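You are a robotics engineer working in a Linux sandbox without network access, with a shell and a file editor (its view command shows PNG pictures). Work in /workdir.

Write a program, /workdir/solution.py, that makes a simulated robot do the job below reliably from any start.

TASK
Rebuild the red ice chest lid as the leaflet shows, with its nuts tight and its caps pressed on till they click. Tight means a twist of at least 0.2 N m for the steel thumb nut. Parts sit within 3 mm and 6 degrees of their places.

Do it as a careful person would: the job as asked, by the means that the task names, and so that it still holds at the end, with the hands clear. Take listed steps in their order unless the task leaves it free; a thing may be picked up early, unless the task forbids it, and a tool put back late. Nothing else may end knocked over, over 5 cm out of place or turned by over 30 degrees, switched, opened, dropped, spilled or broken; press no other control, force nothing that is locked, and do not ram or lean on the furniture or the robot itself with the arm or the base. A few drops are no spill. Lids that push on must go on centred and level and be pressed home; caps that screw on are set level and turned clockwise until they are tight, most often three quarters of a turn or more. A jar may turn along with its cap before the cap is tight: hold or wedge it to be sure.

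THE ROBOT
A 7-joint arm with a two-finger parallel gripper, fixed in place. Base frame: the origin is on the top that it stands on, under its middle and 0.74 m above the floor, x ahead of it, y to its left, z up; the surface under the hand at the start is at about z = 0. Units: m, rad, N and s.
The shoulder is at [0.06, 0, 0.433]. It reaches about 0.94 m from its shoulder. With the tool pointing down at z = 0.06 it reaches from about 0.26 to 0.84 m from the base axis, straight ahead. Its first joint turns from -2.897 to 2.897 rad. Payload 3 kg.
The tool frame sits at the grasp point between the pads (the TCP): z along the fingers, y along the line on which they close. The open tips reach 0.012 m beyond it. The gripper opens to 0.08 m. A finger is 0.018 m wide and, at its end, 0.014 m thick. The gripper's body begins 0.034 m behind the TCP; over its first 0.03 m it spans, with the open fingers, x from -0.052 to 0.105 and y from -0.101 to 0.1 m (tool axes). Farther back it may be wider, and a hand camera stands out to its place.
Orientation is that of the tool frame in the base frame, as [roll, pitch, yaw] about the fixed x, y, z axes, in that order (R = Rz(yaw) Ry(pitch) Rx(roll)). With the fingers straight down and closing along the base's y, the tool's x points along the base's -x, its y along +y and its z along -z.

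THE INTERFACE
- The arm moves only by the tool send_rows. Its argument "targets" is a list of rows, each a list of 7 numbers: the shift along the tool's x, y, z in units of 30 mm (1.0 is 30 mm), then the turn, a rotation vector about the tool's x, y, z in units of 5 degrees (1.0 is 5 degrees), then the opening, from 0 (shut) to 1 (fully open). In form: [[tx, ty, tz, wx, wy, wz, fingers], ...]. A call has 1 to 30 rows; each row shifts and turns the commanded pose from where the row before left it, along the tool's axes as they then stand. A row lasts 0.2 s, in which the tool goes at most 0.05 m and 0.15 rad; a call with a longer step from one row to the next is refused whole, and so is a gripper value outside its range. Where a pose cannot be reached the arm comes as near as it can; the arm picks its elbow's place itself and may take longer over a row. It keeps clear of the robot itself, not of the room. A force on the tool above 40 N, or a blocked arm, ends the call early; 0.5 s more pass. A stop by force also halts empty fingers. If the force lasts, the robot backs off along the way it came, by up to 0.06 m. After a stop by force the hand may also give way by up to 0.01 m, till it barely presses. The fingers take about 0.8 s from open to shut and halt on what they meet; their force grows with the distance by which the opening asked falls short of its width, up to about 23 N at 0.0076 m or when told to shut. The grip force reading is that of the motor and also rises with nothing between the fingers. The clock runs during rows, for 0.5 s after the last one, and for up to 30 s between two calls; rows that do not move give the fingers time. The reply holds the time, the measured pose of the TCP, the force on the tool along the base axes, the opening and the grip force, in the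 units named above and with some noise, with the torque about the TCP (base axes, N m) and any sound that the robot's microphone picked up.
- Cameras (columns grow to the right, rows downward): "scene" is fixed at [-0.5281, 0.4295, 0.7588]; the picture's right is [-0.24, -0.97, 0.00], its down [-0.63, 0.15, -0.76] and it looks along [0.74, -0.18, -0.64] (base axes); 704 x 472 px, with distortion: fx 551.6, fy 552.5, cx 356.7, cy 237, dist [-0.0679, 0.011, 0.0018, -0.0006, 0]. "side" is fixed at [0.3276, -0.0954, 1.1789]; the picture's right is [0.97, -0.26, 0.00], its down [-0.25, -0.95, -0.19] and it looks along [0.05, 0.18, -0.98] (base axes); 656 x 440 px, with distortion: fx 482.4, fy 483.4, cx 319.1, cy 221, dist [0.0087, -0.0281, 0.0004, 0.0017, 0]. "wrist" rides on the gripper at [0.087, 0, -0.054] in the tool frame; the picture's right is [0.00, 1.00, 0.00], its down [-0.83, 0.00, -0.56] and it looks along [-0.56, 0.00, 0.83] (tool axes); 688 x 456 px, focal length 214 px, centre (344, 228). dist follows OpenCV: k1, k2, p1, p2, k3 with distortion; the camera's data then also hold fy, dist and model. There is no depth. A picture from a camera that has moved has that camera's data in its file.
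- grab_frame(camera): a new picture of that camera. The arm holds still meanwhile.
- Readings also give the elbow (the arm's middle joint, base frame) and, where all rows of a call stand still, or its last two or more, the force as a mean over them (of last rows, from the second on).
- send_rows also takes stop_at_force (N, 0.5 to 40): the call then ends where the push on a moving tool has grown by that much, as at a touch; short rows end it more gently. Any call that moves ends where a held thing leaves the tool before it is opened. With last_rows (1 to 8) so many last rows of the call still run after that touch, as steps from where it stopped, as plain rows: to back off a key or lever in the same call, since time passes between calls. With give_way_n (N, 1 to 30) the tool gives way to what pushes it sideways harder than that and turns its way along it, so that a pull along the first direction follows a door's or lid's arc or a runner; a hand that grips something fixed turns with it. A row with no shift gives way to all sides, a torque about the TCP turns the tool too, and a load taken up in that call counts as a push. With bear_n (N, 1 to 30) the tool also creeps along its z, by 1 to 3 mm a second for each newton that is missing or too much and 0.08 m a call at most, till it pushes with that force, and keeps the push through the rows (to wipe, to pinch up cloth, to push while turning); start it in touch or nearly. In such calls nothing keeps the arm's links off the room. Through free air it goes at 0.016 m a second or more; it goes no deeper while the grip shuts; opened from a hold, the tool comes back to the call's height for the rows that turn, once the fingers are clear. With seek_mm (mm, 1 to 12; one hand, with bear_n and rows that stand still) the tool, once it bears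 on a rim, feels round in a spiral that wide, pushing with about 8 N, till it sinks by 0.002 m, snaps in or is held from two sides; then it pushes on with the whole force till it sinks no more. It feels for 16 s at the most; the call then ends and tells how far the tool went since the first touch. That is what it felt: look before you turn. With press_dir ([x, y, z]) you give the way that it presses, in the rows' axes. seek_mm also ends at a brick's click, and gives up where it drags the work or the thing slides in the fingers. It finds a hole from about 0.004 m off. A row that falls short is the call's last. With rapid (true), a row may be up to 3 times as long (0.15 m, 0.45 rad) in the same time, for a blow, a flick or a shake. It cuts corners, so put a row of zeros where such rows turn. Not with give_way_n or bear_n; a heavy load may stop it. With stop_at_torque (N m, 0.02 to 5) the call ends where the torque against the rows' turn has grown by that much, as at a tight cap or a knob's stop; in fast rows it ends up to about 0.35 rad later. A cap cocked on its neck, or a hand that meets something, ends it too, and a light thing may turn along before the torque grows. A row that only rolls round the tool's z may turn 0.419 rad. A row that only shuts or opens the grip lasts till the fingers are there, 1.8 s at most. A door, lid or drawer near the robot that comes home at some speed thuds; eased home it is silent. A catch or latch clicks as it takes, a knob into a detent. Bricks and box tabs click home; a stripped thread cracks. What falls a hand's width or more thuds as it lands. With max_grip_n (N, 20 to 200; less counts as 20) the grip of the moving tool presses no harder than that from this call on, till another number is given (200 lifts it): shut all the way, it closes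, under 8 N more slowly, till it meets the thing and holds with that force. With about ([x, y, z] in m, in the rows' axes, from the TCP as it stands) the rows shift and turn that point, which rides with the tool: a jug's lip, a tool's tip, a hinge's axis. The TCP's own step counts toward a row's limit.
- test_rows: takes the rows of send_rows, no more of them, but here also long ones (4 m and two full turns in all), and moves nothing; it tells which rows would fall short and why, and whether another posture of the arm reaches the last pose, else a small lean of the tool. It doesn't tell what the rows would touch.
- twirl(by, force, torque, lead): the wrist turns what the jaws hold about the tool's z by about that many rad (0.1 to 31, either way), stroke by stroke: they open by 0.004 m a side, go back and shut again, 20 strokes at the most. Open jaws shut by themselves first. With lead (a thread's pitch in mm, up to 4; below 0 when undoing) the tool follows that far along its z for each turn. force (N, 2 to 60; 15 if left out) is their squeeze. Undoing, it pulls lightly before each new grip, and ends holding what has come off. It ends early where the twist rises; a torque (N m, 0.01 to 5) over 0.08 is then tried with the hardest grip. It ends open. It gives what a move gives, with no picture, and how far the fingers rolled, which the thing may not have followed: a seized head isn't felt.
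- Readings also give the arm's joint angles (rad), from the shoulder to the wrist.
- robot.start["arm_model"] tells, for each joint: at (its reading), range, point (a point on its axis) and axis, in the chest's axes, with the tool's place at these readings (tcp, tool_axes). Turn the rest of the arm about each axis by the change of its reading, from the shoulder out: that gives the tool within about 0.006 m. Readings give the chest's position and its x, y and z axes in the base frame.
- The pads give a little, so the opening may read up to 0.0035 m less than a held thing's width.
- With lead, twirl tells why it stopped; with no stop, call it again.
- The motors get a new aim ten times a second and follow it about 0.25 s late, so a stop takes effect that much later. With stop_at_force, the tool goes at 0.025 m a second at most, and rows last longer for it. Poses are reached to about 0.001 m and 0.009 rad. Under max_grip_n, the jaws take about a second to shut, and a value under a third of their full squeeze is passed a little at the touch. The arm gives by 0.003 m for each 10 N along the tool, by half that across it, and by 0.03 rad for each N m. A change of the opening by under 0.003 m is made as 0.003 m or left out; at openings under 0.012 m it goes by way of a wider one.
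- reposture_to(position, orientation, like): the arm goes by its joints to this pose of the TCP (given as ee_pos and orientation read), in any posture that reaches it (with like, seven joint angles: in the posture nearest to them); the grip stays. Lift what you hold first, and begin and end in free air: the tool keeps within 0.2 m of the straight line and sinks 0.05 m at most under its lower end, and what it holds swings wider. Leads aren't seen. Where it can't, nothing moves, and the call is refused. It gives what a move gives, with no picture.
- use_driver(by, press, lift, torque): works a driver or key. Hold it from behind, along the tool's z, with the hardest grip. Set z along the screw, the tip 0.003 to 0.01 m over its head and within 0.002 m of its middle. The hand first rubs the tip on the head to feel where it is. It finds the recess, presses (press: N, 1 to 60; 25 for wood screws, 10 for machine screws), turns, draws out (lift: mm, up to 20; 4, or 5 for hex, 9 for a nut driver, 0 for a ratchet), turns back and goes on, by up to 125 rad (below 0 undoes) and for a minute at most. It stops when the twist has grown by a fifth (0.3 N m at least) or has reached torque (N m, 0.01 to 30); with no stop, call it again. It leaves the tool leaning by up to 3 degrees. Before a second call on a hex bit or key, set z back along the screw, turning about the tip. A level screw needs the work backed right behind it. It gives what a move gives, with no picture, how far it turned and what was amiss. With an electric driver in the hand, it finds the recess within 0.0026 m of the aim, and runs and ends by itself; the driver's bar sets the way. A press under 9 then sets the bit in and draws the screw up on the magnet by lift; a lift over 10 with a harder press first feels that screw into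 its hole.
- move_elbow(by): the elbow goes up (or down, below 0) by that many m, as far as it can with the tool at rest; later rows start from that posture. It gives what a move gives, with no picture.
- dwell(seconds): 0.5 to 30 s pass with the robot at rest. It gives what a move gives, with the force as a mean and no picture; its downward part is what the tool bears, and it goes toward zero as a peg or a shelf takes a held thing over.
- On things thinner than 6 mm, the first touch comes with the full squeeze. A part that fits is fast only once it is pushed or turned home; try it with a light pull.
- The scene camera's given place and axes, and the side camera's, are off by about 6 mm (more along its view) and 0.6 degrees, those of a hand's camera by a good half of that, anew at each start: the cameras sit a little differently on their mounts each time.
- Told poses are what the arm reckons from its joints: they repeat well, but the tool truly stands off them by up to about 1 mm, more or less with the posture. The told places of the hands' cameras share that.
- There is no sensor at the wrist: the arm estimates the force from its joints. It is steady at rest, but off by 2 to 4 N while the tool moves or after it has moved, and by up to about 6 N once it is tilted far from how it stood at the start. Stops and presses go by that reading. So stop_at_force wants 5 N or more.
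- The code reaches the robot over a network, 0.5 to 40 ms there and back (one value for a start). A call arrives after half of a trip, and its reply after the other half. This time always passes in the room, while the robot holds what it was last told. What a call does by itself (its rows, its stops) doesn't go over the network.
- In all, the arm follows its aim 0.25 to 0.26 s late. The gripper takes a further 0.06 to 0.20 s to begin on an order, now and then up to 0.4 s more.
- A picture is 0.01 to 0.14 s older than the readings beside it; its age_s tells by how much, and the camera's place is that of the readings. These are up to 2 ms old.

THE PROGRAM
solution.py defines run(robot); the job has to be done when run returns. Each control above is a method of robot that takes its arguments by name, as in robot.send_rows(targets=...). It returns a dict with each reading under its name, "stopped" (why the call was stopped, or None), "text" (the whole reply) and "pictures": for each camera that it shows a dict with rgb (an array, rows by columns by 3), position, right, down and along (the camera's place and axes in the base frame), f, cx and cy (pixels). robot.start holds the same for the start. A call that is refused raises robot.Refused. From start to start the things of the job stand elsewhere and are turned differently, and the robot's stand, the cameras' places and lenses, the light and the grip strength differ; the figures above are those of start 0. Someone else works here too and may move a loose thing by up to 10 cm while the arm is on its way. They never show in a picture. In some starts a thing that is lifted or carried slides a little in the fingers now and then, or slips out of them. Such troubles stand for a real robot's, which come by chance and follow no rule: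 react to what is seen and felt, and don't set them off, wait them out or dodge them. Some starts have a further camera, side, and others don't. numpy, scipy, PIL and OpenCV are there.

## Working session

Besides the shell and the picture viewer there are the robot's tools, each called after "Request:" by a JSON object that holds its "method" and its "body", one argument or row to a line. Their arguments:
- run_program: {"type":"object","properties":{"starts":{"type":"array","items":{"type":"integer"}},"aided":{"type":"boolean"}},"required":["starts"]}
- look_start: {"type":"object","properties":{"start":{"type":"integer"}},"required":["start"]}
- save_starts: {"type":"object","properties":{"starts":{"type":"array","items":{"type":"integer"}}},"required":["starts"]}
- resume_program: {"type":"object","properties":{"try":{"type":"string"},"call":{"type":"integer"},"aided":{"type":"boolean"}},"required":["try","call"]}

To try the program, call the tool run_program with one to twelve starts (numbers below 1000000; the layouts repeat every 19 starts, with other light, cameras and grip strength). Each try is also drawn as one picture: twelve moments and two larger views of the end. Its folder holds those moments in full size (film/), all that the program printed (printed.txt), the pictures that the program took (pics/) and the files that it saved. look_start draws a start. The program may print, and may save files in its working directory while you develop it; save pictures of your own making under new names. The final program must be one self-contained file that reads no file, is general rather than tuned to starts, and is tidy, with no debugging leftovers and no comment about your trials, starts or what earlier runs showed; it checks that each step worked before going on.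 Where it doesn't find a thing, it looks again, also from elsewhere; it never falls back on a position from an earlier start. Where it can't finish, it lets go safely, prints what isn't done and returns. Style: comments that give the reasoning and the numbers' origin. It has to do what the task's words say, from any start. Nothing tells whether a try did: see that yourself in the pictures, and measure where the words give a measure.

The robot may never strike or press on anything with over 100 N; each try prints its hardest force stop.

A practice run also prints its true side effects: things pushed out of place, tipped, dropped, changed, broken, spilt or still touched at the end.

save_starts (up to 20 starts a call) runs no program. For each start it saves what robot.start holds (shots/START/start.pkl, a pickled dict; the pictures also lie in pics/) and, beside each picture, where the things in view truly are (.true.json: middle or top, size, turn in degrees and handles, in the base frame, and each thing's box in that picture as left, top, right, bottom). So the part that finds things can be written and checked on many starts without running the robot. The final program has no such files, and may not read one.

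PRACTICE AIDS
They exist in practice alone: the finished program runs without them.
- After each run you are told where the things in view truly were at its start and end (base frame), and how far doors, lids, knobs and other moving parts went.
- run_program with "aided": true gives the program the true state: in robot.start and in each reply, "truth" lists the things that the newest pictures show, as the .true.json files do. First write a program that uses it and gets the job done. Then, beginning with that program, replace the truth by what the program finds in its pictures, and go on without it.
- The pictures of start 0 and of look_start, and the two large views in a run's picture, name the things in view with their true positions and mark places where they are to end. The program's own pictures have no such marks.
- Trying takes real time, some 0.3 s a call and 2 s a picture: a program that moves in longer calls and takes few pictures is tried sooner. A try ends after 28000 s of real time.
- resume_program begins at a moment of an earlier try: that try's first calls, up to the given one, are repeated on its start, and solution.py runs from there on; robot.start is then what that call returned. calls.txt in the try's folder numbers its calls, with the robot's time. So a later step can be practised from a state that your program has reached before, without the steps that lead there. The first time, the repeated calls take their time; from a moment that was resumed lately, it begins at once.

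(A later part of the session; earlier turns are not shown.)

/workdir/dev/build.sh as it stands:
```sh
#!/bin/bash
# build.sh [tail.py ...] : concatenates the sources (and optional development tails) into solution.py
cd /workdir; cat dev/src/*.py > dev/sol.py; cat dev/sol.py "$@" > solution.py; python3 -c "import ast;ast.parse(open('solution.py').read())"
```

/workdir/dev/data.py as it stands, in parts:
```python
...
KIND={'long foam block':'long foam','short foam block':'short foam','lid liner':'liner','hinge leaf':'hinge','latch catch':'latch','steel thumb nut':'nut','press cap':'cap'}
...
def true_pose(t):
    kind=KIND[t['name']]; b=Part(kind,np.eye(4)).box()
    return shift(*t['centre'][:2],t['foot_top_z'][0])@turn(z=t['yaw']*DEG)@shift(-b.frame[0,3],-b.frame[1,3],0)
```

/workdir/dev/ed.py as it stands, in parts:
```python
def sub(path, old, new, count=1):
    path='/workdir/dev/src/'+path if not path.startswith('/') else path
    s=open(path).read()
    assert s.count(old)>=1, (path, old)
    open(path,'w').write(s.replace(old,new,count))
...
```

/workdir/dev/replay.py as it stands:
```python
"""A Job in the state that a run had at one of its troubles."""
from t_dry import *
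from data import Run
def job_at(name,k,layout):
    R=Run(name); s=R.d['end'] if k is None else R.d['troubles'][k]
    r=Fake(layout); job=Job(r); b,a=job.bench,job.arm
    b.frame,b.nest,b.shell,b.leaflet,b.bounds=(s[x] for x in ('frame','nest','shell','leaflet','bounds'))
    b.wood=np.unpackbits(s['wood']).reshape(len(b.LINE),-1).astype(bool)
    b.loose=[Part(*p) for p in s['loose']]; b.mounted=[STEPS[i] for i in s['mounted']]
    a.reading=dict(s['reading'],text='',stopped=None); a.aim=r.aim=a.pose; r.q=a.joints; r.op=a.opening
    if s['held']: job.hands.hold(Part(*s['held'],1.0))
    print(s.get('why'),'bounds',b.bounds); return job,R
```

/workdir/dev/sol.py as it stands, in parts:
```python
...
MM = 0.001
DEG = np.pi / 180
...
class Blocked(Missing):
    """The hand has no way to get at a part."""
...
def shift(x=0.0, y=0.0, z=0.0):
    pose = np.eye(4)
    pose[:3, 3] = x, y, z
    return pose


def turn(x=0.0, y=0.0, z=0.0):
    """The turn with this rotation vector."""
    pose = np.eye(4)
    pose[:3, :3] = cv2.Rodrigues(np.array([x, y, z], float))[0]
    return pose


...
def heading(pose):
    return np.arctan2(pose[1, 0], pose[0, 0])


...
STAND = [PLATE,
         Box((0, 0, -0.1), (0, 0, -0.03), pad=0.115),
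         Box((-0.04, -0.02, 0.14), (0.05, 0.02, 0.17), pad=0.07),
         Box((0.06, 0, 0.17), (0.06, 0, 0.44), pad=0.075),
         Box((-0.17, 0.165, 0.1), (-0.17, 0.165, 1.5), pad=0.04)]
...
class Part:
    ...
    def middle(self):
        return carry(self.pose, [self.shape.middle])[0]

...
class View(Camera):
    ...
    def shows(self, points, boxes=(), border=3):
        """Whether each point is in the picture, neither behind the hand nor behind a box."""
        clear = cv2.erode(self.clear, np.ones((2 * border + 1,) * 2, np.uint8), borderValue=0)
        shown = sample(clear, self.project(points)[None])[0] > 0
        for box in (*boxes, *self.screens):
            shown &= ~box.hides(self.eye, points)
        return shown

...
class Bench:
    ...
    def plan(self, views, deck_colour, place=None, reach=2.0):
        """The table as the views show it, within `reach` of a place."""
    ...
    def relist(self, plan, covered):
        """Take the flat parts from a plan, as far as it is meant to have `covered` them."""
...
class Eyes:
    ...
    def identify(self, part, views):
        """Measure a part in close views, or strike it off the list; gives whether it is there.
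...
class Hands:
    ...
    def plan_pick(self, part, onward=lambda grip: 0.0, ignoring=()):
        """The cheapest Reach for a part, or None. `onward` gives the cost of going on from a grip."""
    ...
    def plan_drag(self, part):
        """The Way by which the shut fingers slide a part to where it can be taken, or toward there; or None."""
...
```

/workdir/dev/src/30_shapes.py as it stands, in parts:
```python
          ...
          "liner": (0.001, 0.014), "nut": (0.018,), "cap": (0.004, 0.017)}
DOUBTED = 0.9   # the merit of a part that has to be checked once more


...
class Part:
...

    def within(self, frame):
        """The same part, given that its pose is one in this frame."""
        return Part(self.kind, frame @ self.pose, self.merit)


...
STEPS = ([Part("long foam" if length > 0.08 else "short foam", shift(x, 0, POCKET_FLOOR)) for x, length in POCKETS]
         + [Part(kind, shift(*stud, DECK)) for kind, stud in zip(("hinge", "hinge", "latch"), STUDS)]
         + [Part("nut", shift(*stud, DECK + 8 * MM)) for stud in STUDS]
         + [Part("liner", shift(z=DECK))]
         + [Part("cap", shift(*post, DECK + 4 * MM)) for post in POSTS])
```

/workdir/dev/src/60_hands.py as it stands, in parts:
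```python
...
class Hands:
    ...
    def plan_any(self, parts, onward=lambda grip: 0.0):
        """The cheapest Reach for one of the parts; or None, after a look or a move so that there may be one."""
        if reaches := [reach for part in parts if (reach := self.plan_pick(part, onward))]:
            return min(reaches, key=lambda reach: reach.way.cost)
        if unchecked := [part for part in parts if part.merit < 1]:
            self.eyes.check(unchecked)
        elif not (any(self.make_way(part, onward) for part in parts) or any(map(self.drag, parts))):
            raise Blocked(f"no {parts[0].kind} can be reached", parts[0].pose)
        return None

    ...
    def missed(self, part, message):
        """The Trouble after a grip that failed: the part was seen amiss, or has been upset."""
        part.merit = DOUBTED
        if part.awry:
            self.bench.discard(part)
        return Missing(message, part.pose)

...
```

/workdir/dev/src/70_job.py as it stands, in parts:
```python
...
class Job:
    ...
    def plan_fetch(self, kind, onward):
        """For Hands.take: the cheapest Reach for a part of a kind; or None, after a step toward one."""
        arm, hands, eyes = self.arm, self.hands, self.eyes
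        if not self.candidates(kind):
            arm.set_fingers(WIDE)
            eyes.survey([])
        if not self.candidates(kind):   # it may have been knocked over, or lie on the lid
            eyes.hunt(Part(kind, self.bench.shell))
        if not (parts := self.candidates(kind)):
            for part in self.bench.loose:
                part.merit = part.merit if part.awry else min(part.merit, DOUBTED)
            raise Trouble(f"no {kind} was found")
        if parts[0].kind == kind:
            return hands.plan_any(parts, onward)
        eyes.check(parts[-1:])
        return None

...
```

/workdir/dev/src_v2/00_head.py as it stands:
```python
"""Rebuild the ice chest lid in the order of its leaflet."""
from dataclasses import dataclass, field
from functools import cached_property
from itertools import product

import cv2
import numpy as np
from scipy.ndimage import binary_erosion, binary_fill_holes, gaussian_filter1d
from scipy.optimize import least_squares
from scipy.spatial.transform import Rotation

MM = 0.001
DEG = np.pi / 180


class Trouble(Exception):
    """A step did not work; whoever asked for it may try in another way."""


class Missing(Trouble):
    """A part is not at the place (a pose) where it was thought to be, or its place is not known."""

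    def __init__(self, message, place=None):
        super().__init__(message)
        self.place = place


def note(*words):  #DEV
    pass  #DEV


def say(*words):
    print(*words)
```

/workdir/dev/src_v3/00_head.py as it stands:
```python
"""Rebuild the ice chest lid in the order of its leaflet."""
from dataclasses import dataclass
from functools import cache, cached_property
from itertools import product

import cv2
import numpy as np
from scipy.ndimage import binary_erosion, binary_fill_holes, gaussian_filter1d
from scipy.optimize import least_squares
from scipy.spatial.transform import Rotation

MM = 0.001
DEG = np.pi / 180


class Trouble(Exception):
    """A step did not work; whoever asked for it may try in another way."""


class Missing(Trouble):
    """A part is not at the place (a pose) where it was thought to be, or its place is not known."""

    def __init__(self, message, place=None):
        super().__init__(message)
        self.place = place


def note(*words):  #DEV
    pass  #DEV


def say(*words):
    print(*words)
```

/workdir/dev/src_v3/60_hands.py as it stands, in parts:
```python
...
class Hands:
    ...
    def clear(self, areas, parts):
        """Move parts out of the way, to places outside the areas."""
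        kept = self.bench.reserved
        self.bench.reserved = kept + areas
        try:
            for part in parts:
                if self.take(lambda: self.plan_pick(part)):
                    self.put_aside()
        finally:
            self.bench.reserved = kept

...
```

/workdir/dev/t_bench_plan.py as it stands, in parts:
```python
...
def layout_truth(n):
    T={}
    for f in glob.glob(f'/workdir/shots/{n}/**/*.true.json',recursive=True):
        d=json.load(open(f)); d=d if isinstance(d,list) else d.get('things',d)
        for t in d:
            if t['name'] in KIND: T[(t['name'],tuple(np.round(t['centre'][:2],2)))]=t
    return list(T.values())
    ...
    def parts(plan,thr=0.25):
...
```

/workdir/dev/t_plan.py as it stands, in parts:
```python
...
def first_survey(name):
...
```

```bash
cd /workdir/dev; grep -n "class Blocked\|class Missing" -A3 src/*.py | head -20; cat > t_x.py <<'EOF'
from replay import *
import time
job,R=job_at('025_start97',0,2); b,h=job.bench,job.hands
print([(p.kind,p.pose[:2,3].round(3).tolist(),round(heading(p.pose)/DEG),round(float(p.merit),2)) for p in b.loose if p.kind in('hinge','latch')])
from t_bench_plan import layout_truth
from data import true_pose
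T=[t for t in layout_truth(2) if t['name']=='hinge leaf']; print([(t['centre'],t['yaw']) for t in T])
p=[p for p in b.loose if p.kind=='hinge'][0]
t=min(T,key=lambda t:np.linalg.norm(t['centre'][:2]-p.pose[:2,3]))
for pose in [p.pose]+[shift(*np.r_[np.random.randn(2)*MM,0])@true_pose(t)@turn(z=np.random.randn()*DEG) for _ in range(4)]:
    p.pose=pose; t0=time.time(); r=h.plan_pick(p); w=h.plan_drag(p); print(pose[:2,3]*1000,heading(pose)/DEG,r and r.way.cost,w and (w.cost,(w.poses[3]-w.poses[1])[:2,3]),round(time.time()-t0))
EOF
OMP_NUM_THREADS=1 python3 t_x.py; sed -n 1,140p src/20_robot.py
```

```text
src/00_head.py:21:class Missing(Trouble):
src/00_head.py-22-    """A part is not at the place (a pose) where it was thought to be."""
src/00_head.py-23-
src/00_head.py-24-    def __init__(self, message, place):
--
src/00_head.py:29:class Blocked(Missing):
src/00_head.py-30-    """The hand has no way to get at a part."""
src/00_head.py-31-
src/00_head.py-32-
no hinge can be reached bounds [np.float64(0.6150000000000014), np.float64(-0.37499999999999956), np.float64(0.43000000000000116)]
[('latch', [0.65, -0.204], 0, 0.79), ('hinge', [0.895, -0.018], 150, 0.76)]
[([0.687, -0.307, 0.006], -47.0), ([0.89, -0.026, 0.006], 145.0)]
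[894.86 -18.14] 150.07997822080657 None None 1
[893.86 -18.35] 144.472107023457 None (np.float64(1.0770923171295963), array([-0.05, -0.08])) 2
[895.39 -17.58] 144.47110898210133 None (np.float64(1.2903823843867697), array([-0.05, -0.08])) 2
[895.82 -18.57] 144.9207346205486 None (np.float64(1.2565505867788145), array([-0.05, -0.08])) 2
[895.92 -19.19] 145.56666066015336 None (np.float64(1.3222909958480134), array([-0.05, -0.08])) 2
# ---------------------------------------------------------------------------
# The robot: its shape, its kinematics and its moves.
# ---------------------------------------------------------------------------

DOWN = turn(x=np.pi)   # fingers straight down, the hand camera on the frame's +x side
TIP = 12 * MM          # the fingertips reach this far beyond the TCP
FINGER = 9 * MM        # half a finger's width
WIDE = 80 * MM         # the full opening
AXIS = np.array([0.06, 0.0])  # where the first joint's axis stands

# The robot's own stand, measured in the fixed cameras' pictures: the plate that overhangs the
# table, the foot under it, the arm's base with its column, and the pole on the plate's corner.
PLATE = Box((-0.2, -0.13, 0.073), (0.15, 0.21, 0.1), pad=3 * MM)
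STAND = [PLATE,
         Box((0, 0, -0.1), (0, 0, -0.03), pad=0.115),
         Box((-0.04, -0.02, 0.14), (0.05, 0.02, 0.17), pad=0.07),
         Box((0.06, 0, 0.17), (0.06, 0, 0.44), pad=0.075),
         Box((-0.17, 0.165, 0.1), (-0.17, 0.165, 1.5), pad=0.04)]
TABLE = Box((-2, -2, -1), (2, 2, 0))


def spheres(xs, ys, zs, radius):
    return np.array([(*centre, radius) for centre in product(xs, ys, zs)])


# The hand without its fingers as spheres (x, y, z, radius) in the tool frame: the task's figures,
# refined from side views of the hand, with 2 to 3 mm to spare.
HAND = np.vstack([
    spheres((-0.013, 0.013), np.linspace(-0.094, 0.094, 13), (-0.042,), 0.011),
    spheres((0,), np.linspace(-0.082, 0.082, 9), (-0.06, -0.088), 0.028),
    spheres((-0.044,), (-0.009, 0.009), (-0.048, -0.068), 0.012),     # box on the hand's back
    spheres((0.092,), (0,), (-0.061,), 0.021),                        # camera
    spheres((0.04, 0.06), (0,), (-0.08,), 0.016),                     # its bracket
    spheres((-0.015, 0.015), (-0.068,), (-0.127,), 0.026),            # guiding grip
    spheres((0,), (0,), (-0.13, -0.17, -0.21, -0.25), 0.049)])        # wrist
NOTHING = np.empty((0, 4))
OUT_OF_REACH = "out of reach"


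def hand_spheres(opening):
    """The hand with its fingers, which step 13 mm outward between pad and root."""
    y = opening / 2 + np.array([3, 11]) * MM
    sides = np.r_[y, -y]
    return np.vstack([HAND,
                      spheres((-6 * MM, 6 * MM), sides, (9 * MM, 2 * MM, -5 * MM), 3 * MM),
                      spheres((0,), np.array([-1, 1]) * (opening / 2 + 0.014), (-0.014,), 0.009),
                      spheres((0,), np.array([-1, 1]) * (opening / 2 + 0.019), (-0.027,), 0.011)])


class Kinematics:
    """The arm as robot.start["arm_model"] gives it. All methods take stacks of postures."""

    def __init__(self, start):
        model, chest = start["arm_model"], np.array(start["chest position"])
        self.home = np.array(model["at"])
        self.low, self.high = np.array(model["range"]).T
        self.points = np.array(model["point"]) + chest
        self.axes = unit(np.array(model["axis"]))
        self.tool = shift(*(np.array(model["tcp"]) + chest))
        self.tool[:3, :3] = Rotation.from_matrix(np.array(model["tool_axes"]).T).as_matrix()
        self.cross = [np.cross(np.eye(3), axis) for axis in self.axes]

    def forward(self, q):
        """Tool poses, and a point on each joint's axis with that axis."""
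        pose = np.tile(np.eye(4), (len(q), 1, 1))
        points, axes = np.empty((2, len(q), 7, 3))
        for j, k in enumerate(self.cross):
            axes[:, j] = pose[:, :3, :3] @ self.axes[j]
            points[:, j] = pose[:, :3, :3] @ self.points[j] + pose[:, :3, 3]
            angle = (q[:, j] - self.home[j])[:, None, None]
            pose[:, :3, :3] = pose[:, :3, :3] @ (np.eye(3) + np.sin(angle) * k + (1 - np.cos(angle)) * (k @ k))
            pose[:, :3, 3] = points[:, j] - pose[:, :3, :3] @ self.points[j]
        return pose @ self.tool, points, axes

    def solve(self, goals, q, rounds=40, margin=0.04):
        """Damped least squares from postures q, kept `margin` rad off the joints' ends."""
        low, high = self.low + margin, self.high - margin
        q = np.clip(q, low, high)
        for _ in range(rounds):
            pose, points, axes = self.forward(q)
            twist = Rotation.from_matrix(goals[:, :3, :3] @ pose[:, :3, :3].swapaxes(1, 2)).as_rotvec()
            error = np.hstack([goals[:, :3, 3] - pose[:, :3, 3], 0.3 * twist])
            jacobian = np.concatenate([np.cross(axes, pose[:, None, :3, 3] - points), 0.3 * axes], -1)
            if np.abs(error).max() < 0.05 * MM:
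                break
            for _ in range(2):  # the second pass leaves out the joints that push against their ends
                square = jacobian.swapaxes(1, 2) @ jacobian + 2e-4 * np.eye(6)
                step = (jacobian @ np.linalg.solve(square, error[..., None]))[..., 0]
                stuck = ((q <= low) & (step < 0)) | ((q >= high) & (step > 0))
                jacobian = jacobian * ~stuck[..., None]
            step /= np.maximum(1, np.abs(step).max(1, keepdims=True) / 0.4)
            q = np.clip(q + step, low, high)
        return q, np.abs(error).max(1) < 0.5 * MM

    def seeds(self, goal):
        """Starting postures for a pose: the elbow up, then swung to either side."""
        azimuth = np.arctan2(goal[1, 3] - AXIS[1], goal[0, 3] - AXIS[0])
        roll = wrap(azimuth - np.arctan2(goal[1, 1], goal[0, 1]) + np.pi / 2 + 0.8) - 0.8
        rows = []
        for swing, wrist in ((0, 0), (0.5, -0.9), (-0.5, 0.9), (0.9, -1.6), (-0.9, 1.6), (0, 1.4), (0, -1.4)):
            rows.append([azimuth - swing, 0.6, swing, 2.4, wrist, 0.5, wrap(roll - 0.7 * wrist + 0.8) - 0.8])
        return np.array(rows)

    def links(self, q):
        """Tool poses, and the arm from elbow to wrist as spheres (centres, radii)."""
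        pose, points, axes = self.forward(q)
        elbow, wrist, flange = points[:, 3], points[:, 5], points[:, 6]
        along, bulge = axes[:, 4], axes[:, 5]
        centres = [wrist, (wrist + flange) / 2, wrist + 0.075 * bulge, wrist + 0.07 * bulge - 0.09 * along,
                   wrist + 0.035 * bulge - 0.18 * along, wrist - 0.27 * along, elbow]
        return pose, np.stack(centres, 1), np.array([0.06, 0.05, 0.058, 0.05, 0.055, 0.065, 0.1])


@dataclass(eq=False)
class Way:
    """Tool poses that rows will join, from free air to the work, and the posture at the first."""
    cost: float
    poses: np.ndarray
    posture: np.ndarray
    choice: int = 0   # which of several ends it leads to


class Arm:
    """Plans and makes moves. `obstacles()` gives the boxes that the arm is to keep off."""

    def __init__(self, robot, obstacles):
        self.robot, self.obstacles = robot, obstacles
        self.kinematics = Kinematics(robot.start)
        self.reading = robot.start
        self.aim = self.pose      # the commanded pose, from which the next row starts
        self.fingers = WIDE       # the commanded opening
        self.load = NOTHING       # spheres round what is held, in the tool frame
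        self.vain = []            # poses that the arm failed to get to
        self.snaps = 0            # how many the microphone has picked up

    @property
    def pose(self):
        pose = shift(*self.reading["ee_pos"])
        pose[:3, :3] = Rotation.from_euler("xyz", self.reading["orientation"]).as_matrix()
        return pose
```

```bash
cd /workdir/dev; python3 - <<'EOF'
from ed import *
sub('30_shapes.py','''DOUBTED = 0.9   # the merit of a part that has to be checked once more
''','')
sub('30_shapes.py','''    def within(self, frame):''','''    def doubt(self):
        """Have a flat part checked once more."""
        if not self.awry:
            self.merit = min(self.merit, 0.9)

    def within(self, frame):''')
sub('60_hands.py','''        part.merit = DOUBTED
''','''        part.doubt()
''')
sub('60_hands.py','''            raise Blocked(f"no {parts[0].kind} can''','''            for part in parts:
                part.doubt()
            raise Blocked(f"no {parts[0].kind} can''')
sub('70_job.py','''                part.merit = part.merit if part.awry else min(part.merit, DOUBTED)
''','''                part.doubt()
''')
EOF
cd /workdir; bash dev/build.sh dev/tail_log.py dev/tail_run.py; cd dev; cat > t_x.py <<'EOF'
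from replay import *
import time
job,R=job_at('025_start107',0,12); b,h=job.bench,job.hands
from t_bench_plan import layout_truth
from data import true_pose,KIND
b.loose=[Part(KIND[t['name']],true_pose(t),1.0) for t in layout_truth(12)]
p=min(b.loose,key=lambda p:np.linalg.norm(p.pose[:2,3]-(0.179,0.121))); base=p.pose.copy(); print(p.kind,base[:2,3]*1000)
for mounted in ([],STEPS[:11]):
  b.mounted=mounted
  for d in [(0,0),(-2,0),(2,0),(0,2),(0,-2),(-2,2),(-4,4)]:
    p.pose=shift(d[0]*MM,d[1]*MM)@base; t0=time.time(); r=h.plan_pick(p); w=h.plan_drag(p); print(len(mounted),d,r and (round(r.way.cost,1),r.grip.price),w and (w.cost,(w.poses[3]-w.poses[1])[:2,3]),round(time.time()-t0))
EOF
OMP_NUM_THREADS=1 python3 t_x.py; sed -n 140,408p src/20_robot.py
```

```text
the cap is not where it was seen bounds [np.float64(0.6150000000000014), np.float64(-0.37999999999999956), np.float64(0.4350000000000013)]
cap [179. 121.]
0 (0, 0) (np.float64(4.9), 2.925) (np.float64(0.4034337259032378), array([0.09, 0.  ])) 1
0 (-2, 0) (np.float64(5.1), 2.925) (np.float64(0.42471535344752487), array([0.09, 0.  ])) 1
0 (2, 0) (np.float64(4.7), 2.925) (np.float64(0.3820969677935833), array([0.09, 0.  ])) 1
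0 (0, 2) (np.float64(5.9), 2.925) (np.float64(0.39440523846930786), array([0.09, 0.  ])) 1
0 (0, -2) (np.float64(4.9), 2.925) (np.float64(0.4123086437225781), array([0.09, 0.  ])) 1
0 (-2, 2) (np.float64(6.2), 2.925) (np.float64(0.4156501285908284), array([0.09, 0.  ])) 1
0 (-4, 4) None (np.float64(0.42613042515644317), array([0.09, 0.  ])) 1
11 (0, 0) None None 1
11 (-2, 0) None None 1
11 (2, 0) (np.float64(6.8), 2.925) None 1
11 (0, 2) None None 1
11 (0, -2) (np.float64(5.9), 2.925) None 1
11 (-2, 2) None None 1
11 (-4, 4) None None 1
        return pose

    @property
    def joints(self):
        return np.array(self.reading["joint angles"])

    @property
    def opening(self):
        return self.reading["opening"]

    def told(self, words):
        return words in self.reading["text"]

    @property
    def dropped(self):
        return self.told("left the tool")

    def call(self, control, **arguments):
        try:
            self.reading = getattr(self.robot, control)(**arguments)
        except self.robot.Refused as refusal:
            raise Trouble(f"{control} was refused: {refusal}") from None
        self.snaps += self.told("snap")
        return self.reading["stopped"]

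    # -- planning --

    def hand_gap(self, poses, opening, boxes, load=NOTHING, table=True):
        shape = np.vstack([hand_spheres(opening), load])
        return clearance(boxes + STAND + [TABLE] * table, carry(poses, shape[:, :3]), shape[:, 3])

    def gap(self, q, opening, boxes, load=NOTHING):
        """The least gap between the whole arm, in each posture, and everything else."""
        poses, centres, radii = self.kinematics.links(q)
        return np.minimum(self.hand_gap(poses, opening, boxes, load), clearance(boxes + STAND + [TABLE], centres, radii))

    def postures(self, ways, opening, boxes, load=NOTHING):
        """For each way (poses that rows will join), the best posture at its first pose and its cost.

        The cost is infinite where the arm cannot follow the way clear of the boxes.
        """
        ways = np.array(ways)
        best, cost = np.zeros((len(ways), 7)), np.full(len(ways), np.inf)
        free = np.flatnonzero((self.hand_gap(ways, opening, boxes, load) > 0).all(1))
        if len(free):
            seeds = np.array([self.kinematics.seeds(ways[i, -1]) for i in free])
            owner, q = np.repeat(free, seeds.shape[1]), seeds.reshape(-1, 7)
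            # Solve the last pose first, as it is the tightest, and walk back from there.
            room = np.full(len(q), np.inf)
            for k in reversed(range(ways.shape[1])):
                if len(q):
                    last = k == ways.shape[1] - 1
                    new, good = self.kinematics.solve(ways[owner, k], q, 40 if last else 12)
                    good &= last | (np.abs(new - q).max(1) < 1.2)
                    good[good] = self.gap(new[good], opening, boxes, load) > 0
                    room = np.minimum(room, np.minimum(new - self.kinematics.low, self.kinematics.high - new).min(1))
                    owner, q, room = owner[good], new[good], room[good]
            # An upright elbow and a straight wrist, well off the joints' ends, track rows best.
            # The robot refuses many postures with the elbow far out or the wrist turned over.
            swing, wrist = np.abs(q[:, 2]), np.abs(q[:, 4])
            price = (0.3 * swing + 0.3 * wrist + 4 * np.maximum(0, 0.2 - room) + 0.05 * np.abs(q - self.joints).sum(1)
                     + 3 * np.maximum(0, swing - 0.9) + 2 * ((wrist > 1.7) & (q[:, 5] < -0.12)))
            for i, posture, amount in zip(owner, q, price):
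                if amount < cost[i]:
                    best[i], cost[i] = posture, amount
        for pose in self.vain:
            cost[free] += [3 * any(differ(pose, ways[i, k]) < 0.02 for k in (0, -1)) for i in free]
        return best, cost

    def way_in(self, ends, opening, boxes, load, height, prices=0.0):
        """The cheapest way down to one of the tool poses `ends` from `height` above it, or None.

        It leads straight down if it can. Under the stand's plate it has a level leg from the side,
        on which a long load may also have to swing round.
        """
        ends = np.array(ends)
        costs = self.postures(ends[:, None], opening, boxes)[1] + prices
        usable = [k for k in np.argsort(costs) if np.isfinite(costs[k])]
        legs = [(far, (0,)) for far in (0, 0.04, 0.08, 0.13, 0.2)]
        if np.ptp(load[:, :3], axis=0).max() > 0.2:
            legs += [(far, (-70, -35, 35, 70)) for far in (0.02, 0.06)]
        for far, swings in legs if usable else ():
            # The leg's heights clear the table, the cleats, small parts, the foam or the studs.
            moves = [(far * np.cos(angle), far * np.sin(angle), low * MM, swing * DEG) for angle, low, swing in
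                     product(np.arange(0, 360, 30) * DEG, (5, 14, 22, 35, 46), swings)] if far else [(0, 0, height, 0)]
            options = list(product(usable[:3] if far else usable, moves))
            corners = np.array([((x, y, height, swing), (x, y, low, swing), (0, 0, low, 0), (0, 0, 0, 0))
                                for _, (x, y, low, swing) in options])
            steps = np.linspace(corners[:, :-1], corners[:, 1:], 6, endpoint=False, axis=2).reshape(-1, 18, 4)
            poses = np.repeat(ends[[k for k, _ in options], None], 19, 1)
            poses[:, :18, :3, 3] += steps[..., :3]
            spins = Rotation.from_rotvec(steps.reshape(-1, 4)[:, 3:] * (0, 0, 1)).as_matrix().reshape(-1, 18, 3, 3)
            poses[:, :18, :3, :3] = spins @ poses[:, :18, :3, :3]
            gaps = self.hand_gap(poses[:, 0], opening, boxes, load) - 6 * MM
            for up in (0.025, 0.05):   # its upper end must not lie under the plate
                gaps[gaps > 0] *= self.hand_gap(shift(z=up) @ poses[gaps > 0, 0], opening, [], load) > 2 * MM
            for k in (12, 6, 9, 3, 11, 10, 8, 7, 5, 4) if far else ():
                gaps[gaps > 0] = np.minimum(gaps[gaps > 0], self.hand_gap(poses[gaps > 0, k], opening, boxes, load))
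            free = gaps > 0
            free[free] = self.hand_gap(poses[free, 13:], opening, [], load, table=False).min(1, initial=1) > 0
            order = sorted(np.flatnonzero(free), key=lambda i: -gaps[i])[:30]
            if order:
                postures, totals = self.postures(poses[order][:, (0, 6, 12, 15, 18)], opening, boxes)
                totals += 4 * far + 100 * np.maximum(0, 4 * MM - gaps[order])
                totals += np.broadcast_to(prices, len(ends))[[options[i][0] for i in order]]
                best = totals.argmin()
                if np.isfinite(totals[best]):
                    corners = (0, 6, 12, 18) if far else (0, 18)
                    return Way(totals[best], poses[order[best], corners], postures[best], options[order[best]][0])
        return None

    def rolling_room(self, q, opening, boxes):
        """How far the last joint can turn back and forth from a posture, in steps of 10 degrees."""
        room = []
        for way in (-1, 1):
            turned = q + way * np.arange(1, 31)[:, None] * np.eye(7)[6] * 10 * DEG
            free = (turned[:, 6] > self.kinematics.low[6] + 0.05) & (turned[:, 6] < self.kinematics.high[6] - 0.05)
            free &= self.hand_gap(self.kinematics.forward(turned)[0], opening, boxes) > 0
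            room.append(int(np.argmin(np.append(free, False))))
        return room

    def route(self, goal, margin):
        """Postures that lead to the goal posture by straight joint moves, `margin` off everything; or None."""
        boxes, start = self.obstacles(), self.joints
        ends = np.array([start, goal])
        slack = self.gap(ends, self.opening, boxes, self.load) - 2 * MM

        def free(a, b):
            """The margin shrinks near an end that is itself closer to something."""
            q = np.linspace(a, b, 3 + int(np.abs(b - a).max() / 0.03))
            poses = self.kinematics.forward(q)[0]
            away = np.abs(q[:, None] - ends).max(-1)
            needed = np.minimum(margin, (slack + 0.02 * away).min(1))
            sinks = min(poses[0, 2, 3], poses[-1, 2, 3]) - poses[:, 2, 3].min()
            return sinks < 0.04 and all((self.gap(q[k::4], self.opening, boxes, self.load) >= needed[k::4]).all()
                                        for k in (2, 0, 1, 3) if k < len(q))

        if free(start, goal):
            return [goal]
        # Otherwise go by postures above and beside the two ends, the nearest that will do.
        moves = [(0, 0, up) for up in (0.03, 0.07, 0.12, 0.2, 0.3)]
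        moves += [(far * np.cos(angle), far * np.sin(angle), up) for far, up, angle in
                  product((0.08, 0.18), (0.02, 0.07, 0.18), np.arange(0, 360, 60) * DEG)]
        moves.sort(key=lambda move: np.hypot(*move[:2]) + move[2])

        def onward(path):
            pose = self.kinematics.forward(path[-1][None])[0][0]
            found, good = self.kinematics.solve(np.array([shift(*move) @ pose for move in moves]),
                                                np.tile(path[-1], (len(moves), 1)), 20)
            good &= self.gap(found, self.opening, boxes, self.load) > margin
            return [path + [stop] for stop in found[good] if free(path[-1], stop)]

        sides = [[[end]] + onward([end]) for end in ends]
        for side in sides:   # out of a narrow place it takes two moves
            if 1 < len(side) < 8:
                side += onward(side[-1]) + onward(side[len(side) // 2])
        for i, j in sorted(product(*map(range, map(len, sides))), key=sum)[1:400]:
            if free(sides[0][i][-1], sides[1][j][-1]):
                return sides[0][i][1:] + sides[1][j][::-1]
        # Last, by an upright posture 0.45 m out and 0.4 m up, where the hand can turn freely.
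        for share in (0.5, 0.0, 1.0):
            middle = start + (goal - start) * share
            middle = np.array([middle[0] + middle[2], -0.25, 0, 2.4, 0, 1.0, middle[6] + 0.7 * middle[4]])
            middle = np.clip(middle, self.kinematics.low + 0.1, self.kinematics.high - 0.1)
            out, back = (next((path for path in side if free(path[-1], middle)), None) for side in sides)
            if out and back:
                return out[1:] + [middle] + back[::-1]
        return None

    # -- moving --

    def reposture(self, goal, q):
        stopped = self.call("reposture_to", position=goal[:3, 3].tolist(), like=q.tolist(),
                            orientation=Rotation.from_matrix(goal[:3, :3]).as_euler("xyz").tolist())
        self.aim = self.pose if stopped else goal
        return stopped

    def leg(self, goal, q):
        """One straight joint move.

        reposture_to swings the tool at up to 0.4 m/s, which is too brisk with a part in the hand, and
        it is refused close to the robot's stand. Rows then trace the same arc, at 0.1 m/s with a load.
        """
        if not len(self.load):
            with suppress(Trouble):
                return self.reposture(goal, q)
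        arc = np.linspace(self.joints, q, 2 + int(np.abs(q - self.joints).max() / 0.2))[1:-1]
        stopped = self.move(*self.kinematics.forward(arc)[0], goal, step=0.02 if len(self.load) else 0.04)
        if stopped:
            return self.reposture(goal, q) if stopped == OUT_OF_REACH else stopped
        # Rows leave the elbow to the robot. Small steps bring it to its place and keep the tool still.
        with suppress(Trouble):
            for like in np.linspace(self.joints, q, 1 + int(np.abs(q - self.joints).max() / 0.25))[1:]:
                stopped = stopped or self.reposture(goal, like)
        return stopped

    def travel(self, pose, posture):
        """Go to a pose in free air."""
        try:
            steps, last = [], self.joints
            if not (stops := self.route(posture, 15 * MM) or self.route(posture, 6 * MM)):
                raise Trouble("there is no free way for the arm")
            for stop in stops:
                # Short legs keep the tool near the straight line, as reposture_to demands.
                legs = 1 + int(np.abs(stop - last)[:4].max() / 1.1)
                steps += list(np.linspace(last, stop, legs + 1)[1:])
                last = stop
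            for q, goal in zip(steps, [*self.kinematics.forward(np.array(steps))[0][:-1], pose]):
                if stopped := self.leg(goal, q):
                    raise Trouble(f"the arm was stopped on its way: {stopped}")
        except Trouble:
            if not self.dropped:
                self.vain.append(pose)
            raise

    def row(self, start, goal):
        change = inverse(start) @ goal
        twist = Rotation.from_matrix(change[:3, :3]).as_rotvec()
        return [*(change[:3, 3] / 0.03).tolist(), *(twist / (5 * DEG)).tolist(), self.fingers / WIDE]

    def send(self, poses, **options):
        """Send one row for each pose; gives the reason if the tool did not get to the last."""
        for first in range(0, len(poses), 30):
            some = poses[first:first + 30]
            stopped = self.call("send_rows", targets=list(map(self.row, [self.aim] + some, some)), **options)
            if self.told("row's line"):   # after a touch, the commanded pose is as far along as the tool got
                way = unit(some[-1][:3, 3] - self.aim[:3, 3])
                self.aim = shift(*way * (way @ (self.pose[:3, 3] - self.aim[:3, 3]))) @ self.aim
            elif stopped or self.told(OUT_OF_REACH):
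                self.aim = self.pose
                stopped = stopped or (OUT_OF_REACH if differ(self.pose, some[-1]) > 2 * MM else None)
            else:
                self.aim = some[-1]
            if stopped:
                return stopped
        return None

    def move(self, *goals, step=0.025, **options):
        """Go straight through the poses, `step` m and 0.12 rad a row at most."""
        poses = []
        for start, goal in zip((self.aim,) + goals, goals):
            way = goal[:3, 3] - start[:3, 3]
            twist = Rotation.from_matrix(start[:3, :3].T @ goal[:3, :3]).as_rotvec()
            count = 1 + int(max(np.linalg.norm(way) / step, np.linalg.norm(twist) / 0.12))
            poses += [shift(*way * share) @ start @ turn(*twist * share) for share in np.arange(1, count + 1) / count]
        return self.send(poses, **options)

    def rolling(self, start, angle):
        """Poses that roll the tool about its z; rows that do nothing else may turn 0.419 rad each."""
        count = 1 + int(abs(angle) / 0.4)
        return [start @ turn(z=angle * k / count) for k in range(1, count + 1)]

    def roll(self, angle, sink=0.0, **options):
        """Go `sink` along the fingers, then roll."""
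        start = self.aim @ shift(z=sink)
        return self.send([start] * bool(sink) + self.rolling(start, angle), **options)

    def can_roll(self, angle):
        poses = self.rolling(self.aim, angle)
        rows = list(map(self.row, [self.aim] + poses, poses))
        return "every row is in reach" in self.robot.test_rows(targets=rows)["text"]

    def set_fingers(self, opening, **options):
        self.fingers = float(np.clip(opening, 0, WIDE))
        for _ in range(2):   # a stop by force halts the fingers, but makes the hand give way
            if not self.call("send_rows", targets=[[0] * 6 + [self.fingers / WIDE]], **options):
                break
            self.aim = self.pose
```

```bash
cd /workdir/dev; cat t_dry.py; cat src/00_head.py
```

```text
"""Planner-level dry run: a kinematic robot and perfect sight."""
from t_lay import *
from t_pick import LEAF, desc
import sol, traceback, types
T0=time.process_time()
def log(*w): print(f"[{time.process_time()-T0:4.0f}s]",*w,flush=True)
class Fake:
    class Refused(Exception): pass
    def __init__(s,n):
        s.start=pickle.load(open(f'/workdir/shots/{n}/start.pkl','rb')); s.k=Kinematics(s.start); s.q=np.array(s.start['joint angles']); s.aim=tool_pose(s.start); s.op=0.08; s.calls=0
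    def reply(s,stopped=None,text=''):
        s.calls+=1
        return {'ee_pos':s.aim[:3,3].tolist(),'orientation':Rotation.from_matrix(s.aim[:3,:3]).as_euler('xyz').tolist(),'joint angles':s.q.tolist(),'opening':s.op,'stopped':stopped,'text':text}
    def send_rows(s,targets,**k):
        for r in targets:
            g=s.aim@shift(*np.array(r[:3])*0.03)@turn(*np.array(r[3:6])*5*DEG)
            q,ok=s.k.solve(g[None],s.q[None],20,0.0)
            if not ok[0]:
                log('   row out of reach',g[:3,3]); return s.reply(None,'out of reach')
            s.q,s.aim=q[0],g
            s.op=r[6]*0.08 if r[6]>0 else s.width
        return s.reply()
    width=0.0
    def reposture_to(s,position,orientation,like):
        s.aim=tool_pose(dict(ee_pos=position,orientation=orientation)); s.q=np.array(like); return s.reply()
    def test_rows(s,targets): return {'text':'every row is in reach'}
def dry(n,seed=None):
    r=Fake(n); job=Job(r); b,e,h,a=job.bench,job.eyes,job.hands,job.arm; pose=LAY[n]
    def loc(p): return f"({', '.join(f'{v:.3f}' for v in (inverse(b.frame)@p)[:2,3])}, {heading(inverse(b.frame)@p)/DEG:.0f})"
    def find_shell():
        b.frame=b.nest=b.shell=level(pose[0],pose[1],pose[2]*DEG); b.bounds=[0.62,-0.375,0.43]
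        x,y,an=LEAF.get(n,(0,0.332,0)); b.leaflet=b.frame@level(x,y,an*DEG)@shift(y=-0.0965)
        b.loose=[Part(KIND[t['name']],true_pose(t),1) for t in things(n) if t['name'] in KIND]
        for kind,need in NEEDED.items():
            have=sum(p.kind==kind for p in b.loose)
            if have<need: log('   not in the start pictures:',kind,need-have)
        X,Y=np.meshgrid(b.LINE,b.LINE); b.wood=(X<0.62)&(X>-0.8)&(Y>-0.375)&(Y<0.43)
        for p in b.loose+[Part('shell',b.shell)]:
            P=carry(b.frame,np.stack([X,Y,0*X+0.002],-1)); b.wood&=p.box(0.005).distance(P)>0
        return []
    e.find_shell=find_shell; e.survey=lambda v:None; e.snap=lambda:types.SimpleNamespace(tool=a.aim,posture=a.joints)
    def follow():
        v=e.look_round((*b.shell[:2,3],DECK),carry(b.shell,RIM[::4,0]),(0.17,0.22))
        if len(v)<2: log('   follow_shell views',len(v))
        return v
    e.follow_shell=follow; e.search=lambda *k:None; e.hunt=lambda s:s.merit==1 and b.loose.append(s)
    b.shell_in=lambda v,n:b.shell; h.has_moved=lambda p:False; job.is_seated=lambda *k:True; job.shell_turned=lambda s:True
    h.inspect=lambda p,v:None; h.draw_in=lambda r:None
    pick,shut,set_down,drag,mount=h.pick,h.shut,h.set_down,h.drag,job.mount
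    def pick2(reach):
        r.width=reach.grip.width
        if reach.way.cost>3 or h.depth: log('  '*h.depth,'  pick',desc(reach),loc(reach.part.pose))
        return pick(reach)
    def set_down2(way,part): log('  '*h.depth,'  set down',part.kind,loc(part.pose)); set_down(way,part)
    def drag2(part):
        way=h.plan_drag(part) if PERIOD[part.kind] and part.kind not in WHOLE else None
        log('   drag',part.kind,loc(part.pose),way and (inverse(b.frame)[:3,:3]@(way.poses[3]-way.poses[1])[:3,3]).round(3),way and way.poses[1][2,3].round(3))
        if way: part.pose=shift(*(way.poses[3]-way.poses[1])[:3,3]*(0.22 if 'foam' in part.kind and way.poses[1][2,3]>0.035 else 0.9))@part.pose
        return bool(way)
    def mount2(seat):
        if not job.candidates(seat.kind): b.mounted.append(seat); return
        mount(seat)
    def press(part,snaps=-1): a.set_fingers(h.grip.width+0.008); return 0
    def screw(goal,left): h.hold(None)
    def push(landing): log('   push',(inverse(b.nest)@landing)[:3,3]*1e3); b.shell=b.nest
    h.pick,h.set_down,h.drag,job.mount,job.press,job.screw_down,job.push_home=pick2,set_down2,drag2,mount2,press,screw,push
    sol.say=lambda *w:log('  !!',*w)
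    sol.note=lambda *w: log('   #',*w) if w[0]=='site' or isinstance(w[0],Trouble) else None
    log('layout',n)
    try: job.rebuild(); log('DONE',n,r.calls)
    except Trouble as t: log('FAILED',n,t,job.undone())
    except Exception: traceback.print_exc()
    return job
if __name__=='__main__':
    for n in map(int,sys.argv[1:]): dry(n)
"""Rebuild the ice chest lid in the order of its leaflet."""
from contextlib import suppress
from dataclasses import dataclass
from functools import cache, cached_property
from itertools import product

import cv2
import numpy as np
from scipy.ndimage import binary_erosion, binary_fill_holes, gaussian_filter1d
from scipy.optimize import least_squares
from scipy.spatial.transform import Rotation

MM = 0.001
DEG = np.pi / 180


class Trouble(Exception):
    """A step did not work; whoever asked for it may try in another way."""


class Missing(Trouble):
    """A part is not at the place (a pose) where it was thought to be."""

    def __init__(self, message, place):
        super().__init__(message)
        self.place = place


class Blocked(Missing):
    """The hand has no way to get at a part."""


def note(*words):  #DEV
    pass  #DEV


def say(*words):
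    print(*words)
```

```bash
cd /workdir/dev; sed -i 's/h.inspect=lambda p,v:None;/h.inspect=lambda p:None; e.take_stock=lambda:None; e.check=lambda ps:[setattr(p,"merit",1.0) for p in ps];/; s/way=h.plan_drag(part) if PERIOD\[part.kind\] and part.kind not in WHOLE else None/way=h.plan_drag(part) if part.kind in TOPS else None/' t_dry.py; python3 -m pyflakes sol.py 2>&1 | head; (OMP_NUM_THREADS=1 python3 t_dry.py 12 3 > /tmp/a.txt 2>&1 & OMP_NUM_THREADS=1 python3 t_dry.py 0 6 > /tmp/b.txt 2>&1; wait); cat /tmp/a.txt /tmp/b.txt | cut -c1-170
cat > t_x.py <<'EOF'
# identify on recorded close views, incl. two-view form and the relist bookkeeping
from replay import *
from t_plan import first_survey
job,R=job_at('025_start107',0,12); b,e=job.bench,job.eyes; e.deck_colour=R.deck
import sol; sol.note=lambda *w:print('  #',*w)
R,b2,V=first_survey('025_start107'); b.mounted=[]; b.loose=[]
b.relist(b.plan(V,R.deck),lambda p:True)
p=min(b.loose,key=lambda p:p.merit); print(p.kind,p.merit)
near=[v for v in V if v.shows(p.middle[None],STAND)[0]]; near.sort(key=lambda v:np.linalg.norm(v.eye-p.middle))
print(e.identify(p,near[:2]),p.kind,p.merit,p.pose[:3,3]*1000)
b.relist(b.plan(V,R.deck),lambda p:True); print(p in b.loose,len(b.loose))
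q=Part('cap',b.frame@shift(-0.362,0.121),0.5); b.loose.append(q); print(e.identify(q,[]),len(b.phantoms))
EOF
OMP_NUM_THREADS=1 python3 t_x.py
```

```text
python3.13: No module named pyflakes
[   0s] layout 12
[   4s]      pick cap r=0.17 cost=5.0 price=2.9 lean=49 span=18/18 q3=0.3 q5=0.3 q6=0.7 (-0.031, -0.139, -9)
[   5s]      set down cap (0.150, -0.205, 0)
[  37s] DONE 12 296
[  37s] layout 3
[  39s]    # site [ 0.42 -0.05] -90.00000000000001
[  44s]      pick cap r=0.34 cost=0.1 price=0.0 lean=0 span=18/18 q3=0.0 q5=0.0 q6=-0.1 (0.345, -0.096, -69)
[  44s]      set down cap (0.360, -0.265, -90)
[  45s]      pick hinge r=0.37 cost=0.1 price=0.0 lean=0 span=50/50 q3=0.0 q5=0.0 q6=-0.0 (0.330, -0.018, 52)
[  45s]      set down hinge (0.420, 0.155, 60)
[  46s]      pick hinge r=0.45 cost=0.1 price=0.0 lean=0 span=50/50 q3=0.0 q5=0.0 q6=0.1 (0.454, -0.060, 23)
[  46s]      set down hinge (0.450, -0.265, 0)
[  46s]      pick cap r=0.25 cost=0.8 price=0.0 lean=0 span=18/18 q3=0.1 q5=-2.0 q6=0.0 (0.294, -0.188, 111)
[  47s]      set down cap (0.360, -0.325, -30)
[  52s]      pick long foam r=0.44 cost=0.2 price=0.0 lean=0 span=41/41 q3=0.0 q5=0.0 q6=0.1 (0.041, 0.176, -43)
[  53s]      set down long foam (0.480, 0.245, -90)
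[  54s]      pick short foam r=0.46 cost=0.8 price=0.6 lean=0 span=64/64 q3=0.0 q5=0.0 q6=0.2 (0.148, 0.185, -108)
[  55s]      set down short foam (-0.360, -0.265, -90)
[  56s]    pick shell r=0.26 cost=3.2 price=1.9 lean=15 span=16/16 q3=0.1 q5=0.0 q6=0.2 (0.000, 0.000, 0)
[  57s]    set down shell (0.420, -0.055, -90)
[  87s]    pick liner r=0.40 cost=7.4 price=2.6 lean=43 span=17/17 q3=0.8 q5=-0.2 q6=0.9 (-0.294, -0.060, 84)
[ 101s]    set down lid (0.008, 0.008, 0)
[ 101s]    push [8. 8. 9.]
[ 101s] DONE 3 388
[   0s] layout 0
[   7s]    pick long foam r=0.45 cost=5.0 price=3.5 lean=20 span=73/41 q3=0.5 q5=0.3 q6=0.3 (-0.026, 0.171, 80)
[  12s]    pick long foam r=0.53 cost=5.3 price=3.8 lean=20 span=73/41 q3=0.3 q5=0.2 q6=0.6 (0.147, 0.181, 79)
[  38s] DONE 0 276
[  38s] layout 6
[  43s]    # site [ 0.45 -0.11] -90.00000000000001
[  46s]      pick cap r=0.29 cost=0.6 price=0.0 lean=0 span=18/18 q3=0.0 q5=0.0 q6=-0.2 (0.325, -0.030, -145)
[  47s]      set down cap (0.390, 0.095, -150)
[  47s]      pick nut r=0.29 cost=0.5 price=0.0 lean=0 span=24/24 q3=0.0 q5=0.0 q6=-0.2 (0.369, -0.121, 34)
[  47s]      set down nut (0.390, -0.325, 0)
[  48s]    set down shell (0.450, -0.115, -90)
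[  65s]    pick nut r=0.18 cost=10.3 price=2.1 lean=43 span=24/24 q3=0.1 q5=0.1 q6=0.8 (0.210, -0.067, 82)
[  66s]    set down nut (0.270, 0.095, 90)
[  78s]    set down lid (-0.016, 0.016, 0)
[  78s]    push [-16.  16.   9.]
[  78s] DONE 6 361
the cap is not where it was seen bounds [np.float64(0.6150000000000014), np.float64(-0.37999999999999956), np.float64(0.4350000000000013)]
  # listed [('liner', [-0.084, 0.332], 0.85), ('long foam', [0.546, 0.467], 0.87), ('short foam', [0.139, 0.428], 0.85), ('short foam', [0.329, 0.419], 0.85), ('long foam', [0.229, 0.432], 0.82), ('latch', [0.491, 0.343], 0.78), ('hinge', [0.648, 0.316], 0.78), ('hinge', [0.429, 0.174], 0.7), ('nut', [0.637, 0.408], 0.81), ('nut', [0.402, 0.004], 0.81), ('nut', [0.429, 0.404], 0.81), ('cap', [0.569, 0.345], 0.69), ('cap', [0.44, 0.234], 0.64), ('cap', [0.507, 0.179], 0.62), ('nut', [0.179, 0.124], 0.53), ('cap', [-0.155, 0.383], 0.43)]
cap 0.43024606
  # inspect [('cap', 0.45, 46), ('nut', 0.34, 62)] [ 3.37 -0.9   0.  ]
False cap 0.43024606 [-155.19  382.81    0.  ]
  # listed [('liner', [-0.084, 0.332], 0.85), ('long foam', [0.546, 0.467], 0.87), ('short foam', [0.139, 0.428], 0.85), ('short foam', [0.329, 0.419], 0.85), ('long foam', [0.229, 0.432], 0.82), ('latch', [0.491, 0.343], 0.78), ('hinge', [0.648, 0.316], 0.78), ('hinge', [0.429, 0.174], 0.7), ('nut', [0.637, 0.408], 0.81), ('nut', [0.402, 0.004], 0.81), ('nut', [0.429, 0.404], 0.81), ('cap', [0.569, 0.345], 0.69), ('cap', [0.44, 0.234], 0.64), ('cap', [0.507, 0.179], 0.62), ('nut', [0.179, 0.124], 0.53), ('cap', [-0.155, 0.383], 0.22)]
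False 16
  # inspect [('cap', 0.0, 0), ('nut', 0.0, 0)] [0. 0. 0.]
False 2
```

```bash
cd /workdir; rm -rf dev/src_v41; cp -r dev/src dev/src_v41; bash dev/build.sh dev/tail_log.py dev/tail_run.py
```

```text
(no output)
```

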